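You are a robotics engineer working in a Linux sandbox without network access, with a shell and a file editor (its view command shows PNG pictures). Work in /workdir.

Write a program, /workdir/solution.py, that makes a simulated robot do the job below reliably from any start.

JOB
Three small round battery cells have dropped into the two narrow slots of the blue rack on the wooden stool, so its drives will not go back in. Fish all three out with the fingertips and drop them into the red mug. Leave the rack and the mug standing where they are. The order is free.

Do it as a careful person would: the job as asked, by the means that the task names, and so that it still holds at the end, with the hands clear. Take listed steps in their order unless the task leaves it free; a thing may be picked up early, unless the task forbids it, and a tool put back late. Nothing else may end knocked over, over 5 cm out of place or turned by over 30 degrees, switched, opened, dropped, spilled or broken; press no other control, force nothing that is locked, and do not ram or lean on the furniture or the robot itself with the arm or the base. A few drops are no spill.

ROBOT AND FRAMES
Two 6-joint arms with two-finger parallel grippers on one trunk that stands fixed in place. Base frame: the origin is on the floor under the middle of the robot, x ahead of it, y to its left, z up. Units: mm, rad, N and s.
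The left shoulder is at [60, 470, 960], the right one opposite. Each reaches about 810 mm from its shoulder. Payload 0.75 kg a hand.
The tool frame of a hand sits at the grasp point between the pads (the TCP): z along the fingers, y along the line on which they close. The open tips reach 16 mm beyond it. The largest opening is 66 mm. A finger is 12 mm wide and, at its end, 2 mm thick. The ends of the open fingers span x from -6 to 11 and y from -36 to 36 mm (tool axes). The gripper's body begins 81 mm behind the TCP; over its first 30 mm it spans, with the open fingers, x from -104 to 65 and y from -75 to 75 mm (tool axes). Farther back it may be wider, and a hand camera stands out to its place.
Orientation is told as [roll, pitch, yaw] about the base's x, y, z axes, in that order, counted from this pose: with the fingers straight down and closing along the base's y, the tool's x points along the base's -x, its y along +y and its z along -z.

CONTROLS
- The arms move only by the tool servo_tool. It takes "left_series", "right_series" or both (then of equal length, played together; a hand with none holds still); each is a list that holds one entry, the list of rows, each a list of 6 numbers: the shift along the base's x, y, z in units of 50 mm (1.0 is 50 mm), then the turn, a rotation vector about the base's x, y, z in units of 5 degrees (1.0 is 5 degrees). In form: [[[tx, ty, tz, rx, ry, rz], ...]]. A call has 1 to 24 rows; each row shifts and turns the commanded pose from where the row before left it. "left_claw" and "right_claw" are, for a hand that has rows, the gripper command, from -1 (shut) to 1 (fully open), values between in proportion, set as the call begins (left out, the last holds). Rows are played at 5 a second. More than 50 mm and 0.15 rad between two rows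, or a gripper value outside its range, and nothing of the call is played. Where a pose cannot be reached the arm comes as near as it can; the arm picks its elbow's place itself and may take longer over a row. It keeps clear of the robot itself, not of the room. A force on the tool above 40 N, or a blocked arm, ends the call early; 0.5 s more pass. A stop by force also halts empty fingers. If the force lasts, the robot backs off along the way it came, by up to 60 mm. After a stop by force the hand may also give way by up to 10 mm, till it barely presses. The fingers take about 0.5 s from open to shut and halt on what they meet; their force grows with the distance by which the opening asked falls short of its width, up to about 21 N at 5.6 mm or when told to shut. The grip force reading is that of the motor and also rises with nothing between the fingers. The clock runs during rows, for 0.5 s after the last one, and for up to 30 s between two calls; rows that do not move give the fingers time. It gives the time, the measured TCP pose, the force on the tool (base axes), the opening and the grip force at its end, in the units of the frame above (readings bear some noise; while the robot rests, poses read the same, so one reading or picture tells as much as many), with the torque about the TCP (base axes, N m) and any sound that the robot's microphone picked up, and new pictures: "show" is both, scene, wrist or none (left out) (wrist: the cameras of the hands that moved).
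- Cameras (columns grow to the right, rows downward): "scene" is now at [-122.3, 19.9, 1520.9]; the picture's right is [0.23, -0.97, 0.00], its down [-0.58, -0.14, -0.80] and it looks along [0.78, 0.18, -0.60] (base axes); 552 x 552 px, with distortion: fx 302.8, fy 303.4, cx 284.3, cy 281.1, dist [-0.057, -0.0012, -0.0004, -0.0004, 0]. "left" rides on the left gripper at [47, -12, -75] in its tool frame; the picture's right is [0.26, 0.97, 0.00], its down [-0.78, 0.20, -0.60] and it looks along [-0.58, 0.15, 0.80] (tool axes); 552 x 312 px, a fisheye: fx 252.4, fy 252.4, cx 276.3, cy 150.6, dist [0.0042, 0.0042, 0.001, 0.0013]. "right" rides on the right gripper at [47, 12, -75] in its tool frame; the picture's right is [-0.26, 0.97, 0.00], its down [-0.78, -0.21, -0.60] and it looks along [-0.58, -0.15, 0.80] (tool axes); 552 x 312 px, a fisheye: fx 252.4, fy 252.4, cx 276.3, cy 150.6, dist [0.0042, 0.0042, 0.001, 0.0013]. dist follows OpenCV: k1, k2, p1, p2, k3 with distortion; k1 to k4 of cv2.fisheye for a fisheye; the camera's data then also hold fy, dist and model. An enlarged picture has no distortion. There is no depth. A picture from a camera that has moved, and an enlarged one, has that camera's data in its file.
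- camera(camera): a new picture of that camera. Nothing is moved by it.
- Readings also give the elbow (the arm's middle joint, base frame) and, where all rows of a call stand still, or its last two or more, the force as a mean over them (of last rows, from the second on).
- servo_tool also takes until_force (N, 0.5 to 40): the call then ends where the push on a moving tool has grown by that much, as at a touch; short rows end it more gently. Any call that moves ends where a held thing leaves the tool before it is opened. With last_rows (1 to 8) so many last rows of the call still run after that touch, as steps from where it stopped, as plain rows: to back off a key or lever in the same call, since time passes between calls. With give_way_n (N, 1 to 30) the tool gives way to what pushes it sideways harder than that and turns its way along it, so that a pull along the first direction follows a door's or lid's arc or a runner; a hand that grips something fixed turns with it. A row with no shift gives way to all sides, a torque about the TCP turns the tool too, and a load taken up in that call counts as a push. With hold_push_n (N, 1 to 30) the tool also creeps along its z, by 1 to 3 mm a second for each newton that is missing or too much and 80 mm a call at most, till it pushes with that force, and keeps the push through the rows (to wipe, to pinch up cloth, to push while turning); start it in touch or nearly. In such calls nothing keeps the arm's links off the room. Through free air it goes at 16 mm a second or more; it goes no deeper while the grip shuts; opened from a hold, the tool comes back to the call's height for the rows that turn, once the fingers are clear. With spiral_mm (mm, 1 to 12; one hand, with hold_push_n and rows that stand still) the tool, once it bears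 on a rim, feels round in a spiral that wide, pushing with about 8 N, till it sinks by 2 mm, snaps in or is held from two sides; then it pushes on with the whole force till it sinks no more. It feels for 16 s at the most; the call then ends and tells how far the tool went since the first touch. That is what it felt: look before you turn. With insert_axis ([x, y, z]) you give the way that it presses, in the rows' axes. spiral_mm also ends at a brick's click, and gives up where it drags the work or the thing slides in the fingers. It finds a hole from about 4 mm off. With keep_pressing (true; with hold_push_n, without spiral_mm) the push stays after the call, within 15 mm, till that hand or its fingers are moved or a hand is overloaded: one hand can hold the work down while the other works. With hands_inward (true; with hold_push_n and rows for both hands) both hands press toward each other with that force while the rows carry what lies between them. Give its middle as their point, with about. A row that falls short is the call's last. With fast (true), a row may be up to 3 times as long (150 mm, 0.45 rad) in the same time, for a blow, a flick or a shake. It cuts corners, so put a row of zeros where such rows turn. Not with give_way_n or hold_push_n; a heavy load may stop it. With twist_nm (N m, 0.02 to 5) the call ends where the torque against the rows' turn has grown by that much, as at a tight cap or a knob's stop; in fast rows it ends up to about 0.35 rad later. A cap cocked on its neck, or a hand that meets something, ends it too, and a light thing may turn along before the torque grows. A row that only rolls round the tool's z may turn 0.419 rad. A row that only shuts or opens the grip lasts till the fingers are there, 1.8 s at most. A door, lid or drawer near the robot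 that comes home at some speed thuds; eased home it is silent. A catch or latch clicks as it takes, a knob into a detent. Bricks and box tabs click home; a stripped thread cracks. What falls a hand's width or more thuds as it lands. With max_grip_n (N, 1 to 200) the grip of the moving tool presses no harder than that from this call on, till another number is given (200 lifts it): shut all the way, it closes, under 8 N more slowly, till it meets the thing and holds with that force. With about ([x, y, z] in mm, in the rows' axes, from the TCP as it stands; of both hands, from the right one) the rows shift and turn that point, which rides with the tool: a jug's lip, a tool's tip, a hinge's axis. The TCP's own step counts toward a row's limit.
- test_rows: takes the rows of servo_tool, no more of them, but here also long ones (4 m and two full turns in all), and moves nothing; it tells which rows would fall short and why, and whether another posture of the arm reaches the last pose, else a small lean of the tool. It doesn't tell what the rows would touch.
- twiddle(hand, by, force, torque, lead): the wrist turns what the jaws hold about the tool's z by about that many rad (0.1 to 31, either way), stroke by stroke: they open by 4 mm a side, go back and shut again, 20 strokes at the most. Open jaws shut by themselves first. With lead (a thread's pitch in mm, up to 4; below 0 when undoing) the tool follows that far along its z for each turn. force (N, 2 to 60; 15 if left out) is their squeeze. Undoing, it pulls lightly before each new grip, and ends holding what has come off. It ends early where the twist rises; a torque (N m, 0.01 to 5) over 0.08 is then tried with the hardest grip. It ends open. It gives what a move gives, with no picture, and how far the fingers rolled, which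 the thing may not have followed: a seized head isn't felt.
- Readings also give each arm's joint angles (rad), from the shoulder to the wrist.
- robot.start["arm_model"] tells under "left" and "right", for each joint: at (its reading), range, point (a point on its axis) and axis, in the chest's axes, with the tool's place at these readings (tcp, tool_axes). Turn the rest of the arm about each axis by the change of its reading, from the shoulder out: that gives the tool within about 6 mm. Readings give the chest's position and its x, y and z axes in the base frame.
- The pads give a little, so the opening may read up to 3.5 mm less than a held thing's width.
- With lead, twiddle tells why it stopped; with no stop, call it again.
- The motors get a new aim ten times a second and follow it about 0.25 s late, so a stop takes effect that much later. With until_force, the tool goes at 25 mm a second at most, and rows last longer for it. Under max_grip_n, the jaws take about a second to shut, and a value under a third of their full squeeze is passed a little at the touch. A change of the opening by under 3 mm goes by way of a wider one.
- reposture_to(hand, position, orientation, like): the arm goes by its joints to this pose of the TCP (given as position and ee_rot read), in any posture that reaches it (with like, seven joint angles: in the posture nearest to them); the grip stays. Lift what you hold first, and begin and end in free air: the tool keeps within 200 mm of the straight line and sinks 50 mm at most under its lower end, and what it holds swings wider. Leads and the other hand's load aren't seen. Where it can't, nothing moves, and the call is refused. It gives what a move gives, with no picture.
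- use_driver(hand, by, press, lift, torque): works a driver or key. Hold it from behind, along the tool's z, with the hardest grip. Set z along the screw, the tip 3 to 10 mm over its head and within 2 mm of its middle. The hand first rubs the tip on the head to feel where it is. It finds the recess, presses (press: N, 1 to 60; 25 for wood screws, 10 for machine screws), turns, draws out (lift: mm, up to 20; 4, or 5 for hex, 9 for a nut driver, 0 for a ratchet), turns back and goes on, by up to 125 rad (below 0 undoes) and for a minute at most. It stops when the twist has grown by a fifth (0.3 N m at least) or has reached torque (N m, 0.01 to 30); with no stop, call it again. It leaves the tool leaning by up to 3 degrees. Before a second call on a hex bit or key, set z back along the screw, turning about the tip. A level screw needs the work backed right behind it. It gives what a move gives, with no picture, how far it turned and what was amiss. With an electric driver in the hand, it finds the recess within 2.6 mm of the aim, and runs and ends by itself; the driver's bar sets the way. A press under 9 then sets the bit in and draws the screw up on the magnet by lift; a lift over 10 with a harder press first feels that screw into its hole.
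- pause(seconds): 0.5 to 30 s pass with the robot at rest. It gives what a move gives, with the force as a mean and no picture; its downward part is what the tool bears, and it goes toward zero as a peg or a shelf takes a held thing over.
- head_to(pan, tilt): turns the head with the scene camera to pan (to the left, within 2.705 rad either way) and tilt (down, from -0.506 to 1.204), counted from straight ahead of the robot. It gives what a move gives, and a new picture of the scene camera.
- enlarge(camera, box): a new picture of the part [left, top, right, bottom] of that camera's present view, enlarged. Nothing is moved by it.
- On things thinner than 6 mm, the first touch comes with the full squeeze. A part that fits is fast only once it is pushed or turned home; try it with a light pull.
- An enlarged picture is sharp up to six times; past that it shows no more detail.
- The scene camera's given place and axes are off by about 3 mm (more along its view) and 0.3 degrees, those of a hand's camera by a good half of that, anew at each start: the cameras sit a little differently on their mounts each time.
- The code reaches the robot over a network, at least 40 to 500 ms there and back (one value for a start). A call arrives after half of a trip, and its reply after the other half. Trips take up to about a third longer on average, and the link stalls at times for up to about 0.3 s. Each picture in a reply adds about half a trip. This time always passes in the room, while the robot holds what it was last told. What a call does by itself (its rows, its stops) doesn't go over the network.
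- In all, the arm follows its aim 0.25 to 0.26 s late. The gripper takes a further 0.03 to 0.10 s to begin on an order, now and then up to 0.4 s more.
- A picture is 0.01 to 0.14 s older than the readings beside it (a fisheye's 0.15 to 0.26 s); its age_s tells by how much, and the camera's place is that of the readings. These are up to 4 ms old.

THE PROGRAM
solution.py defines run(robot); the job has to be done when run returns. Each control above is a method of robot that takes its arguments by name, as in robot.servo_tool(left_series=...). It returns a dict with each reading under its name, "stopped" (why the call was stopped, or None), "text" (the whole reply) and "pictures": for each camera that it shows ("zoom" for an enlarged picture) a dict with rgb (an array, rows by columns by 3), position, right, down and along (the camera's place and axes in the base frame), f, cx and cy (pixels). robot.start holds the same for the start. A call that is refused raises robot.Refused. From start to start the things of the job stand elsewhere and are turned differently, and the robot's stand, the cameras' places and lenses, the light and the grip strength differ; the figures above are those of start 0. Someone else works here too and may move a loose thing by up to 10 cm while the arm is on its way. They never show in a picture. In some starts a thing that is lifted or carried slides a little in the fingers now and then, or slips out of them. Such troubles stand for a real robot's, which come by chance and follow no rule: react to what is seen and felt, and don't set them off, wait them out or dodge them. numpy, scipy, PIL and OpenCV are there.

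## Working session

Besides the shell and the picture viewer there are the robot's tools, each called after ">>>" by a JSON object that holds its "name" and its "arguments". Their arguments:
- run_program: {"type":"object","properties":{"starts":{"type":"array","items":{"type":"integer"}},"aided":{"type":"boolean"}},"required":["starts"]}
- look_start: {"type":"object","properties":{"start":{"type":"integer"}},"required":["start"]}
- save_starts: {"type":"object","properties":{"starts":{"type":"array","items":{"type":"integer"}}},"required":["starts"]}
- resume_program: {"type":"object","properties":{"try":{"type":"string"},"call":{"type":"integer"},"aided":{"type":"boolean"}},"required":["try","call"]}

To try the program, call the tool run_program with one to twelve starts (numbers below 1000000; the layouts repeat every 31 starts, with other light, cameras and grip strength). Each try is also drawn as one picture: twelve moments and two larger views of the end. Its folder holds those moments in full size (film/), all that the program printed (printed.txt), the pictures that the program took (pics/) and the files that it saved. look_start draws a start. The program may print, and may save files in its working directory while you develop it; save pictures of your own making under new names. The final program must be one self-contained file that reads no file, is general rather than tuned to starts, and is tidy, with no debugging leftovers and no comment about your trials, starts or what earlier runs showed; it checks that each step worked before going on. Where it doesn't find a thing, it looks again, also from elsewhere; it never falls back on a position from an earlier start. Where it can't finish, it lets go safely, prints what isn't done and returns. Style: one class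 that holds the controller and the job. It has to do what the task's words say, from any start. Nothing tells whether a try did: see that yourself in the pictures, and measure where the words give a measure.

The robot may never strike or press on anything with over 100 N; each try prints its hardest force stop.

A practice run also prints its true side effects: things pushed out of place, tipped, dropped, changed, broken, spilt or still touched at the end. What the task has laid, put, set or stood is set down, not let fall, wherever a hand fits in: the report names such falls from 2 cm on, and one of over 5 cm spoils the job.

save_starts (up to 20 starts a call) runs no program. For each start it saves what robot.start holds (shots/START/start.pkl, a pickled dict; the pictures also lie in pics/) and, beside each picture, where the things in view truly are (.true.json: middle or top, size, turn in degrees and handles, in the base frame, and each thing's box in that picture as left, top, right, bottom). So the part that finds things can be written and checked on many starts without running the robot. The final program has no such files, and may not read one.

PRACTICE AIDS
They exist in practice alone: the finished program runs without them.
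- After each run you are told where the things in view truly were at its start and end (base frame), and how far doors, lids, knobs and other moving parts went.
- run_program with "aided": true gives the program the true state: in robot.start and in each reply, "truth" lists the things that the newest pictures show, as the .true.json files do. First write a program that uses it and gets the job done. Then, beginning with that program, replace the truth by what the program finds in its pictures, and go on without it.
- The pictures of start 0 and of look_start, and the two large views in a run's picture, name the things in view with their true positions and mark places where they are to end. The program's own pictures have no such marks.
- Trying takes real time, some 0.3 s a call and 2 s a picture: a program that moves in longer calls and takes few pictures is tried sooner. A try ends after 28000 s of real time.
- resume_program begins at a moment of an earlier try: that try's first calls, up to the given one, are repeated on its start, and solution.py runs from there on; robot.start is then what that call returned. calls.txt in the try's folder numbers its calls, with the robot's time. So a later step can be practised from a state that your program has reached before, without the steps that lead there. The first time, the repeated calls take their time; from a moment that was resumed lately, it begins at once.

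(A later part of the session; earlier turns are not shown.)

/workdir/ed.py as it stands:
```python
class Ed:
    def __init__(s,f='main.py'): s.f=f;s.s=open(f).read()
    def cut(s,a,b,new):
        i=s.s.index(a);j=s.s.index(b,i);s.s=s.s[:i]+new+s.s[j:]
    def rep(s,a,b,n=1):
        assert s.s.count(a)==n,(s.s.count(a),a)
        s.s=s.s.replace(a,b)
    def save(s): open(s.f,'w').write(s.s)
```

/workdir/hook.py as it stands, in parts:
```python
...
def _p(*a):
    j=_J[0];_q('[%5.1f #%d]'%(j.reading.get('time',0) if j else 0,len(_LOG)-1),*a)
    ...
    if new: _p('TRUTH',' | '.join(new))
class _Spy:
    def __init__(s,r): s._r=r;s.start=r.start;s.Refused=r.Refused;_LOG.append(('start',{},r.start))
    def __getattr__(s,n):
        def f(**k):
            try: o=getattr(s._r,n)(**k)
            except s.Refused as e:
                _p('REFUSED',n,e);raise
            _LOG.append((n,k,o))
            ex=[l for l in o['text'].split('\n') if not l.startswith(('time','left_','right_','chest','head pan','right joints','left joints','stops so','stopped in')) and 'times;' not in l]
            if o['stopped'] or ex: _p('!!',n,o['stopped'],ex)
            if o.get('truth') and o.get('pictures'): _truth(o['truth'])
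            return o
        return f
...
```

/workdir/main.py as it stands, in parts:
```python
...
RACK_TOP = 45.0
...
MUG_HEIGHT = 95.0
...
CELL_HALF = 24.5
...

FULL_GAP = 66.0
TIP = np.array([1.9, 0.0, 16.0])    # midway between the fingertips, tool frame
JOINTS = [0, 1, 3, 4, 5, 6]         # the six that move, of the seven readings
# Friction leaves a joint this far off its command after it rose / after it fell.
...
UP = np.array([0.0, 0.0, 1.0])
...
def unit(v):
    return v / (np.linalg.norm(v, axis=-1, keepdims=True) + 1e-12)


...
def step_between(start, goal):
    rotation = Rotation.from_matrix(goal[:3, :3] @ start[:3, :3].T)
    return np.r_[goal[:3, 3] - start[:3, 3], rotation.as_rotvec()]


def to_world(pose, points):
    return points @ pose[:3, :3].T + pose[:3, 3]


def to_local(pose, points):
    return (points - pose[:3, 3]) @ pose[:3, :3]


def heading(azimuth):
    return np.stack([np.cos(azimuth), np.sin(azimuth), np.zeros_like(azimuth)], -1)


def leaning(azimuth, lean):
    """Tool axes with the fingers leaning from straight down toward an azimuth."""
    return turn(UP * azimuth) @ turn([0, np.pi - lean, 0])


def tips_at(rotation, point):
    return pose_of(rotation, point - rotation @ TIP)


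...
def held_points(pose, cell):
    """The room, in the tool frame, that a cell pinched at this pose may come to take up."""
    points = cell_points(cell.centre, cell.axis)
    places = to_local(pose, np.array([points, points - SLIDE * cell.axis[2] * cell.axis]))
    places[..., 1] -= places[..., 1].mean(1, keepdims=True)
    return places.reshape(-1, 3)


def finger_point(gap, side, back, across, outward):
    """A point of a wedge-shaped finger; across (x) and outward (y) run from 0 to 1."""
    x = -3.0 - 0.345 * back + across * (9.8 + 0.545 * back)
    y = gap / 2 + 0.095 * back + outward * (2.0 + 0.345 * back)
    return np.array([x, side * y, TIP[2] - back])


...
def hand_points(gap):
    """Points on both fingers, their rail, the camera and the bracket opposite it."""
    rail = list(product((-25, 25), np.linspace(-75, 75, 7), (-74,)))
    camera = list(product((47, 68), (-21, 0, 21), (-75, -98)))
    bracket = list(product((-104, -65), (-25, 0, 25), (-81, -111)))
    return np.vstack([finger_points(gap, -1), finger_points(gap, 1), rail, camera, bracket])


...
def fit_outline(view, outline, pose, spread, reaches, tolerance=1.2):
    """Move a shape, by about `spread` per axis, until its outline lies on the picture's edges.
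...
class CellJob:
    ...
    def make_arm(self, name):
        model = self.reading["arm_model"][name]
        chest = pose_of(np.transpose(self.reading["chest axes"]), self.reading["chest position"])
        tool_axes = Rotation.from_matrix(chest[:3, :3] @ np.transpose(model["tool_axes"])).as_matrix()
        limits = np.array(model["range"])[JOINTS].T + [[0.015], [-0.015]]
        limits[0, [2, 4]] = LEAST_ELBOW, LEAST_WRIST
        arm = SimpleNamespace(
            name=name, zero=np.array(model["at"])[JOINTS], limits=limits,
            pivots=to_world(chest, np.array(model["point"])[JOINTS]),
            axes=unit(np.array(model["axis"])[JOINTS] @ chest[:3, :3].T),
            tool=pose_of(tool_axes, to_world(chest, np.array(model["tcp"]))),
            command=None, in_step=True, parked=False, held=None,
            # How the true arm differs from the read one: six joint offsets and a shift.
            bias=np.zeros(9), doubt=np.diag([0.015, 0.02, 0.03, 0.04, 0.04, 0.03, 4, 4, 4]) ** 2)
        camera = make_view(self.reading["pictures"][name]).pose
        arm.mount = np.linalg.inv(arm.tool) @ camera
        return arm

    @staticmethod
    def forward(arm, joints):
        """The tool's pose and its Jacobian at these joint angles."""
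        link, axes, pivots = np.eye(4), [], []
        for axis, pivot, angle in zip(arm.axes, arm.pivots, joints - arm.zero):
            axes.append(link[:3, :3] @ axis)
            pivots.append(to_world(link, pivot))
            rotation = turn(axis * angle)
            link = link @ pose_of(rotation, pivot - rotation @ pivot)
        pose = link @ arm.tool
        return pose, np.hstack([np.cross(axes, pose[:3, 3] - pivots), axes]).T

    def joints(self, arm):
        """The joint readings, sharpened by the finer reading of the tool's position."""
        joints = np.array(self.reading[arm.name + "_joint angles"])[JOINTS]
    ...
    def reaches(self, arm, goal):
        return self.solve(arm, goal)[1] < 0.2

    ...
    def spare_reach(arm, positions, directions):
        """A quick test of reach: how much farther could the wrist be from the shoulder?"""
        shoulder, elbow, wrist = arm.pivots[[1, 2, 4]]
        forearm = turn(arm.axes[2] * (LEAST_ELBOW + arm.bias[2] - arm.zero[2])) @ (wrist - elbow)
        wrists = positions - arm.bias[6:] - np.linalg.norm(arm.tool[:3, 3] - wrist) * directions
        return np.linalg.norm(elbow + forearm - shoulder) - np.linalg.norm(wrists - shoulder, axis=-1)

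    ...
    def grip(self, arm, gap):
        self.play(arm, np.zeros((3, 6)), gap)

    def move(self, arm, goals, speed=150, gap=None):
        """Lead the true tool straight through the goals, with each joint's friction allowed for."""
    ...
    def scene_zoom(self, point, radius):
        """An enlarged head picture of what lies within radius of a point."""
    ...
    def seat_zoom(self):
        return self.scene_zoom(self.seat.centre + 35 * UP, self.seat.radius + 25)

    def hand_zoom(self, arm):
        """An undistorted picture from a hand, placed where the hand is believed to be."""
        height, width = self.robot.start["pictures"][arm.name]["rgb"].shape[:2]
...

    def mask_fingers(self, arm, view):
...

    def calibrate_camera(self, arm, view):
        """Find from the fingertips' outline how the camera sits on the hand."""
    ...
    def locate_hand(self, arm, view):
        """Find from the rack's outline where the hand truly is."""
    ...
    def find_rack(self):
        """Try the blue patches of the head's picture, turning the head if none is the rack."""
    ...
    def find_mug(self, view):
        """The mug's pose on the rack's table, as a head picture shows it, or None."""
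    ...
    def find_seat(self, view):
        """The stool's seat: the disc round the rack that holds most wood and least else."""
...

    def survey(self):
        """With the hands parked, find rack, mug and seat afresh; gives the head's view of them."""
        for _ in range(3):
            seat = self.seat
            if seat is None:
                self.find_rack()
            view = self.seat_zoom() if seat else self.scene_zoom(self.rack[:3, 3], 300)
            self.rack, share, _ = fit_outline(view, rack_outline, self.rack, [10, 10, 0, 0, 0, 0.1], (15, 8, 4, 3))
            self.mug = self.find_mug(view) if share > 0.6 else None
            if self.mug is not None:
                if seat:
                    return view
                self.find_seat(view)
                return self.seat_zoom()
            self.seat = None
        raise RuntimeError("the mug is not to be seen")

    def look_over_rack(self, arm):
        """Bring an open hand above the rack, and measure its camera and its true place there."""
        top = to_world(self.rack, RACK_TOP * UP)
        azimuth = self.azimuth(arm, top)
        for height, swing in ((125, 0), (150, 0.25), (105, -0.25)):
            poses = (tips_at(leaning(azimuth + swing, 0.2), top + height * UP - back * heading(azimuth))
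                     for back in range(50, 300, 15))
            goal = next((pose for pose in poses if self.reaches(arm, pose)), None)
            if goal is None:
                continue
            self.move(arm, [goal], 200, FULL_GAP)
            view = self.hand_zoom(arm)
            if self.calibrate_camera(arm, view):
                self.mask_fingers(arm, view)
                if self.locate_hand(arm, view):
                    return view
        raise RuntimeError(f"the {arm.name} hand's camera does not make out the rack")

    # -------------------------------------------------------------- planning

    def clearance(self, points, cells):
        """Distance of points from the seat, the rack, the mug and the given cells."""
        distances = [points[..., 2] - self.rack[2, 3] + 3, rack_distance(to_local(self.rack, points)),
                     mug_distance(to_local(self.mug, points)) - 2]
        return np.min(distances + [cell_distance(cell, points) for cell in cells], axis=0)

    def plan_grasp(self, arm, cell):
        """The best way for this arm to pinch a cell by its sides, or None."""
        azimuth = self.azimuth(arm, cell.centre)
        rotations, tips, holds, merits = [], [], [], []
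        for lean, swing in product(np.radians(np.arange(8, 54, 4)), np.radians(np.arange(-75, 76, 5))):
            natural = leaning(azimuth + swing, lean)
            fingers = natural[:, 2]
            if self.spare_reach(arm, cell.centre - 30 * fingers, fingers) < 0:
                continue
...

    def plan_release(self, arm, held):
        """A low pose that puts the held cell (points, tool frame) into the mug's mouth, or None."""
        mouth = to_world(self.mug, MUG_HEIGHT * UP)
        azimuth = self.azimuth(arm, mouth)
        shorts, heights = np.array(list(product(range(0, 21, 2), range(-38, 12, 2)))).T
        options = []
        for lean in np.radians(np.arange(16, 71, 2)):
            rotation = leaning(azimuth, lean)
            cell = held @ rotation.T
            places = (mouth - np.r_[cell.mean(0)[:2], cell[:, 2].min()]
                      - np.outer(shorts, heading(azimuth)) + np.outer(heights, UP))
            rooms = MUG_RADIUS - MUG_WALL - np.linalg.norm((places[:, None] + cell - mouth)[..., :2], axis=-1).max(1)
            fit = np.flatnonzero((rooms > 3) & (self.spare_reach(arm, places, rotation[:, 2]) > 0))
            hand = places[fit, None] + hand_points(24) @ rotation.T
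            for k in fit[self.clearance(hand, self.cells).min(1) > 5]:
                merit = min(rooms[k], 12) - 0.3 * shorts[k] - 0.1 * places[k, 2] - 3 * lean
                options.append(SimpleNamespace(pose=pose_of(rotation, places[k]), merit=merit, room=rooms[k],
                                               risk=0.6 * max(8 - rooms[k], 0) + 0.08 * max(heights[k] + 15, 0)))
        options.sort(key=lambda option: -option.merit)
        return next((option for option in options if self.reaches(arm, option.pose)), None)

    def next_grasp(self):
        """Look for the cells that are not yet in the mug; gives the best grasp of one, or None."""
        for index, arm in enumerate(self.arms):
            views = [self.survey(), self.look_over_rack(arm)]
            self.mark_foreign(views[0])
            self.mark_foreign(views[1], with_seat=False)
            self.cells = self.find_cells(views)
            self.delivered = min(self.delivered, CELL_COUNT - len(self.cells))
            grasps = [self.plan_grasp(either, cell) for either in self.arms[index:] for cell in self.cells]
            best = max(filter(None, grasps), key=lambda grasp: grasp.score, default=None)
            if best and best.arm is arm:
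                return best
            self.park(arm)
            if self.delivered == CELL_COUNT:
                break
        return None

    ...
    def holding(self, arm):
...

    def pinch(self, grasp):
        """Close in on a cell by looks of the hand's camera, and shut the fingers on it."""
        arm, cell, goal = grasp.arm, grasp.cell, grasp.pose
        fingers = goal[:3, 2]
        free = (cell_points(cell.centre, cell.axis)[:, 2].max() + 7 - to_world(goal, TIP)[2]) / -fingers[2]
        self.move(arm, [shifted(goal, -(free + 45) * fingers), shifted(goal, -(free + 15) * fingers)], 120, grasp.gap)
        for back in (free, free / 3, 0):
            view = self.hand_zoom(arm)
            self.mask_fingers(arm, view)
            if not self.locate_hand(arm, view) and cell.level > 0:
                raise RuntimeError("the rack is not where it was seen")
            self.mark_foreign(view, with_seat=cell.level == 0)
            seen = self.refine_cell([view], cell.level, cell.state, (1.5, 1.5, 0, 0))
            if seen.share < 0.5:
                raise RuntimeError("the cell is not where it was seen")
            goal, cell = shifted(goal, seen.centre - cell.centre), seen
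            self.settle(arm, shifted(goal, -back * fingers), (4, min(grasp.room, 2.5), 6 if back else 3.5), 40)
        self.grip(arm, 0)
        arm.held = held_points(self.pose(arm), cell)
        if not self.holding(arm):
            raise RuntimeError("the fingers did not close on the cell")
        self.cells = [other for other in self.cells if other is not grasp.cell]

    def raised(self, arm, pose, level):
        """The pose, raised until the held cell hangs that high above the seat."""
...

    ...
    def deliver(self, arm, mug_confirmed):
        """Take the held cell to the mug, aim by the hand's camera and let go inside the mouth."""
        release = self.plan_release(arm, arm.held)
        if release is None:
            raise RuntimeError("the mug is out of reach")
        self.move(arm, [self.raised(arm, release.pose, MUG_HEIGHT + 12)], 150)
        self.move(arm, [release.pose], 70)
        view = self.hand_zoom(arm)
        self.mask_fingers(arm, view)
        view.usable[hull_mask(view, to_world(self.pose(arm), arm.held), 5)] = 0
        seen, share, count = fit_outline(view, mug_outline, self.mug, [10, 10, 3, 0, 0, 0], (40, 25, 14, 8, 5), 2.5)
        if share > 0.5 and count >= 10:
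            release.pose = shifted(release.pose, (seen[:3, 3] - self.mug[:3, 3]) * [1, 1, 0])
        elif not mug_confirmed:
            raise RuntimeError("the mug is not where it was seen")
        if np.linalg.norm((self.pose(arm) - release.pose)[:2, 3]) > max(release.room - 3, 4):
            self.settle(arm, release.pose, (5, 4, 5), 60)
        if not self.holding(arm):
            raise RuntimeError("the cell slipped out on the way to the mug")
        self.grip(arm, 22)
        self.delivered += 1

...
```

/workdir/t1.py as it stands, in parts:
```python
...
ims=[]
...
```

```bash
cd /workdir && python3 - <<'E'
from ed import Ed
e=Ed()
e.cut("    def plan_grasp(self, arm, cell):","    def plan_release(self",'''    def trial_grasps(self, arm, cell):
        """Ways to pinch a cell by its sides: tool axes, fingertip places, holds and their merits."""
        azimuth = self.azimuth(arm, cell.centre)
        lean, swing, along, depth = np.array(list(product(
            np.radians(np.arange(4, 62, 4)), np.radians(np.arange(-75, 76, 5)),
            (-18, -14, -9, -4, 0, 4, 9, 12, 15, 18, 21), (3, 5, 7, 10, 15, 20)))).T
        fingers = heading(azimuth + swing) * np.sin(lean)[:, None] - np.outer(np.cos(lean), UP)
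        closing = unit(np.cross(fingers, cell.axis))
        sideways = closing @ heading(azimuth + np.pi / 2)
        closing[sideways < 0] *= -1
        rotations = np.stack([np.cross(closing, fingers), closing, fingers], -1)
        tips = cell.centre + np.outer(along, cell.axis) + depth[:, None] * fingers
        spare = self.spare_reach(arm, tips - rotations @ TIP, fingers)
        # How far the cell could slide toward the tips before it leaves the pads.
        cosine = fingers @ cell.axis
        overlap = depth + np.abs(cosine) * np.minimum(CELL_HALF + along * np.sign(cosine), 6 / np.sqrt(1.001 - cosine ** 2))
        merits = (0.3 * np.minimum(overlap, 7) + 0.22 * np.minimum(overlap, 21) - 0.1 * np.maximum(7 - depth, 0)
                  - 0.12 * np.abs(along) * np.hypot(*cell.axis[:2]) - 0.1 * np.maximum(16 - spare, 0)
                  - 2 * lean - np.arccos(np.minimum(np.abs(sideways), 1)) - 3 * np.abs(closing[:, 2]))
        keep = (spare > 4) & ((depth <= 10) | (np.abs(cosine) < 0.7)) & (self.clearance(tips, []) > 3)
        return rotations[keep], tips[keep], np.c_[along, depth][keep], merits[keep]

    def plan_grasp(self, arm, cell):
        """The best grasp of a cell from which this arm also gets it into the mug, or None."""
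        rotations, tips, holds, merits = self.trial_grasps(arm, cell)

        def room_for(points, cells):
            placed = tips[:, None] + (points - TIP) @ rotations.transpose(0, 2, 1)
            return self.clearance(placed, cells).min(1)

        corners = [finger_point(22, side, back, across, 1) for side, back, across in product((-1, 1), (0, 9, 18), (0, 1))]
        rough = room_for(np.array(corners), self.cells)
        keep = np.argsort(-merits - np.minimum(rough, 4) - 3 * np.minimum(rough, 0))[:1500]
        rotations, tips, holds, merits = rotations[keep], tips[keep], holds[keep], merits[keep]
        gaps = (20, 22, 25, 28, 34)
        rooms = np.minimum([room_for(hand_points(gap), self.cells) for gap in gaps], room_for(hand_points(12), []))
        scores = np.where(rooms > 0.5, merits + np.minimum(rooms, 4) + 0.15 * rooms, -np.inf)
        best, tried = None, set()
        for index in np.argsort(-scores, axis=None)[:600]:
            g, k = np.unravel_index(index, scores.shape)
            if scores[g, k] <= (best.score if best else -np.inf):
                break
            pose = tips_at(rotations[k], tips[k])
            if tuple(holds[k]) in tried or not self.reaches(arm, pose):
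                continue
            tried.add(tuple(holds[k]))
            release = self.plan_release(arm, held_points(pose, cell))
            if release and (best is None or scores[g, k] - release.risk > best.score):
                best = SimpleNamespace(arm=arm, cell=cell, pose=pose, gap=gaps[g], room=rooms[g, k],
                                       score=scores[g, k] - release.risk)
        return best

''')
e.rep('''            command=None, in_step=True, parked=False, held=None,
            # How the true arm differs from the read one: six joint offsets and a shift.
            bias=np.zeros(9), doubt=np.diag([0.015, 0.02, 0.03, 0.04, 0.04, 0.03, 4, 4, 4]) ** 2)
''','''            command=None, in_step=True, parked=False, held=None, taken_at=None, calibrated=False)
        self.forget_bias(arm)
''')
e.rep('''    @staticmethod
    def forward(arm, joints):''','''    @staticmethod
    def forget_bias(arm):
        """The bias is how the true arm differs from the read one: six joint offsets and a shift."""
        arm.bias, arm.doubt = np.zeros(9), np.diag([0.015, 0.02, 0.03, 0.04, 0.04, 0.03, 4, 4, 4]) ** 2

    @staticmethod
    def forward(arm, joints):''')
e.cut("    def survey(self):","    # -------------------------------------------------------------- planning",'''    def rack_in_place(self, view):
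        """Refit the rack in a head picture; False if it is hidden or has been moved."""
        seen, _, count = fit_outline(view, rack_outline, self.rack, [10, 10, 0, 0, 0, 0.1], (15, 8, 4, 3))
        step = step_between(self.rack, seen)
        if count < 70 or np.linalg.norm(step[:3]) > 4 or abs(step[5]) > 0.03:
            return False
        self.rack = seen
        return True

    def survey(self):
        """With the hands parked, find rack, mug and seat afresh; gives the head's view of them."""
        for _ in range(3):
            seat = self.seat
            if seat is None:
                self.find_rack()
                for arm in self.arms:
                    self.forget_bias(arm)
            view = self.seat_zoom() if seat else self.scene_zoom(self.rack[:3, 3], 300)
            mug = self.find_mug(view) if seat is None or self.rack_in_place(view) else None
            if mug is not None:
                self.mug = mug
                if seat:
                    return view
                self.find_seat(view)
                return self.seat_zoom()
            self.seat = None
        raise RuntimeError("the mug is not to be seen")

    def look_over_rack(self, arm):
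        """Bring a hand above the rack, and measure its camera and its true place there."""
        top = to_world(self.rack, RACK_TOP * UP)
        azimuth = self.azimuth(arm, top)
        for height, swing in ((125, 0), (150, 0.25), (105, -0.25)):
            poses = (tips_at(leaning(azimuth + swing, 0.2), top + height * UP - back * heading(azimuth))
                     for back in range(50, 300, 15))
            goal = next((pose for pose in poses if self.spare_reach(arm, pose[:3, 3], pose[:3, 2]) > 10), None)
            if goal is None:
                continue
            self.move(arm, [goal], 200, None if self.holding(arm) else FULL_GAP)
            view = self.hand_zoom(arm)
            arm.calibrated = arm.calibrated or self.calibrate_camera(arm, view)
            self.mask_fingers(arm, view)
            if arm.calibrated and self.locate_hand(arm, view):
                return view
        raise RuntimeError(f"the {arm.name} hand's camera does not make out the rack")

''')
e.rep("        arm.held = held_points(self.pose(arm), cell)\n","        arm.held, arm.taken_at = held_points(self.pose(arm), cell), np.linalg.inv(self.rack) @ self.pose(arm)\n")
e.cut("        view = self.hand_zoom(arm)\n        self.mask_fingers(arm, view)\n        self.locate_hand(arm, view)\n        mug =","        self.move(arm, [self.raised(arm, release.pose",'''        view = self.seat_zoom()
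        if not self.rack_in_place(view):
            raise RuntimeError("the rack is not seen in its place")
        mug = self.find_mug(view)
        if mug is not None and np.linalg.norm(mug[:3, 3] - self.mug[:3, 3]) > 8:
            raise RuntimeError("the mug is not seen in its place")
        view = self.hand_zoom(arm)
        self.mask_fingers(arm, view)
        self.locate_hand(arm, view)

    def put_back(self, arm):
        """Set the held cell down where it was taken."""
        pose = self.rack @ arm.taken_at
        self.move(arm, [self.raised(arm, pose, MUG_HEIGHT + 12), self.raised(arm, pose, RACK_TOP + 15)], 120)
        self.move(arm, [pose], 40)
        self.grip(arm, RELEASE_GAP)

    def deliver(self, arm, mug_confirmed):
        """Take the held cell to the mug, aim by the hand's camera and let go inside the mouth."""
        release = self.plan_release(arm, arm.held)
        if release is None:
            self.put_back(arm)
            raise RuntimeError(f"the mug is out of the {arm.name} arm's reach")
''')
e.rep("        self.grip(arm, 22)\n","        self.grip(arm, RELEASE_GAP)\n")
e.rep("FULL_GAP = 66.0\n","FULL_GAP = 66.0\nRELEASE_GAP = 22.0\n")
e.rep("                    self.survey()\n","                    self.survey()\n                    self.look_over_rack(arm)\n")
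e.save()
h=Ed('hook.py')
h.rep("            try: o=getattr(s._r,n)(**k)","            try: o=_call(s._r,n,k)")
h.rep("class _Spy:","def _call(r,n,k): return getattr(r,n)(**k)\nclass _Spy:")
h.save()
open('slip.py','w').write('''
# ---- practice: let go of the cell on the way
_SL=dict(left=3,at=None,rng=None,flip=0)
def _call(r,n,k):
    j=_J[0]
    if _SL['rng'] is None or len(_LOG)<2: _SL.update(rng=np.random.default_rng(int(abs(r.start['right_position'][0])*1000+r.start['pictures']['scene']['rgb'].sum())+_SEED),left=3,at=None,flip=0)
    if n!='servo_tool': return getattr(r,n)(**k)
    h='right' if 'right_series' in k else 'left';rows=k[h+'_series'][0]
    if h+'_claw' in k:
        _SL['at']=None
        if k[h+'_claw']==-1:
            _SL['flip']^=1
            if _SL['flip'] and _SL['left']: _SL['left']-=1;_SL['at']=_SL['rng'].uniform(*_RANGE)
    elif _SL['at'] is not None:
        p0=np.array(j.reading[h+'_position']);d=np.linalg.norm(np.cumsum(np.array(rows)[:,:3],0),axis=1)*50
        if d[-1]>_SL['at']:
            i=int(np.argmax(d>_SL['at']))
            r.servo_tool(**{h+'_series':[rows[:i+1]]})
            o=r.servo_tool(**{h+'_series':[[[0]*6]],h+'_claw':-.45})
            _p('SLIP at',to_local(j.rack,np.array(o[h+'_position'])))
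            o=r.servo_tool(**{h+'_series':[[[0]*6]],h+'_claw':-1});o['stopped']='slip';_SL['at']=None
            return o
        _SL['at']-=d[-1]
    return getattr(r,n)(**k)
''')
E
cat main.py hook.py > solution.py; python3 t1.py | grep -E 'plan_grasp|rror' | cut -c1-200|sed 's/.*plan_grasp//'; (cat main.py hook.py slip.py; echo "_SEED=0;_RANGE=(40,130)") > solution.py
```

```text
 right tips [ 0.5 31.2 37. ] lean 4 z [0.02, 0.07, -1.0] y [-1.0, 0.01, -0.02] gap 20 room 3.3 score 8.9 (1.5s)
 left none 
 right tips [-30.3  31.2  38.6] lean 8 z [0.01, 0.14, -0.99] y [-1.0, 0.07, 0.0] gap 22 room 3.7 score 9.7 (1.2s)
 left tips [-28.3  30.1  49.3] lean 44 z [0.69, -0.04, -0.72] y [0.06, 1.0, 0.0] gap 20 room 3.1 score 4.4 (1.2s)
 right tips [30.4 31.9 35.5] lean 4 z [0.0, 0.07, -1.0] y [-1.0, 0.01, 0.0] gap 20 room 3.0 score 9.5 (1.2s)
 left none 
 right tips [ 0.4 29.1 37.3] lean 12 z [0.01, 0.21, -0.98] y [-1.0, -0.0, -0.01] gap 20 room 4.1 score 8.9 (1.2s)
 left none (0.8s)
 right tips [-30.3  32.   38.7] lean 12 z [0.02, 0.21, -0.98] y [-1.0, 0.08, 0.0] gap 22 room 3.8 score 9.6 (1.0s)
 left tips [-28.1  30.7  47.1] lean 28 z [0.47, 0.05, -0.88] y [-0.1, 1.0, 0.0] gap 20 room 2.9 score 5.9 (1.1s)
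 right tips [30.1 33.5 35.9] lean 16 z [-0.05, 0.27, -0.96] y [-0.99, -0.17, 0.0] gap 20 room 3.2 score 9.2 (1.0s)
 left tips [35.7 30.4 46.8] lean 48 z [0.74, -0.05, -0.67] y [0.07, 1.0, 0.0] gap 20 room 1.2 score 3.8 (1.2s)
 right tips [-0.3 37.5 39.3] lean 32 z [-0.02, 0.53, -0.85] y [-1.0, -0.0, 0.03] gap 20 room 3.6 score 8.6 (1.1s)
 left tips [ 2.7 25.1 47.8] lean 32 z [0.52, -0.09, -0.85] y [0.85, 0.0, 0.52] gap 20 room 0.6 score -2.4 (1.0s)
 right tips [-29.8  33.7  39.3] lean 28 z [0.08, 0.46, -0.88] y [-0.99, 0.17, 0.0] gap 22 room 3.8 score 8.7 (0.9s)
 left tips [-28.1  30.9  47.1] lean 28 z [0.46, 0.08, -0.88] y [-0.17, 0.99, 0.0] gap 20 room 3.0 score 5.9 (1.2s)
 right tips [30. 36. 37.] lean 32 z [-0.09, 0.52, -0.85] y [-0.98, -0.17, 0.0] gap 20 room 3.0 score 8.2 (1.0s)
 left tips [36.1 30.8 46.8] lean 48 z [0.74, -0.0, -0.67] y [0.0, 1.0, 0.0] gap 20 room 1.3 score 3.9 (1.2s)
 right tips [ 0.3 29.3 45.8] lean 28 z [0.02, 0.47, -0.88] y [-1.0, 0.0, -0.02] gap 25 room 5.8 score 6.1 (1.4s)
 left tips [ 2.8 25.7 47.8] lean 32 z [0.53, -0.05, -0.85] y [0.85, -0.0, 0.53] gap 20 room 0.8 score -2.0 (1.0s)
 right tips [-29.8  34.9  39.7] lean 28 z [0.08, 0.46, -0.88] y [-0.99, 0.17, 0.0] gap 22 room 3.9 score 8.6 (0.8s)
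 left tips [-28.2  30.5  47.1] lean 28 z [0.47, 0.04, -0.88] y [-0.08, 1.0, 0.0] gap 20 room 3.0 score 6.0 (1.1s)
 right tips [30.1 34.7 42.6] lean 32 z [-0.09, 0.52, -0.85] y [-0.98, -0.18, 0.0] gap 22 room 4.0 score 8.1 (0.8s)
 left tips [35.9 31.5 46.8] lean 48 z [0.74, 0.06, -0.67] y [-0.08, 1.0, 0.0] gap 20 room 1.0 score 3.6 (1.1s)
```

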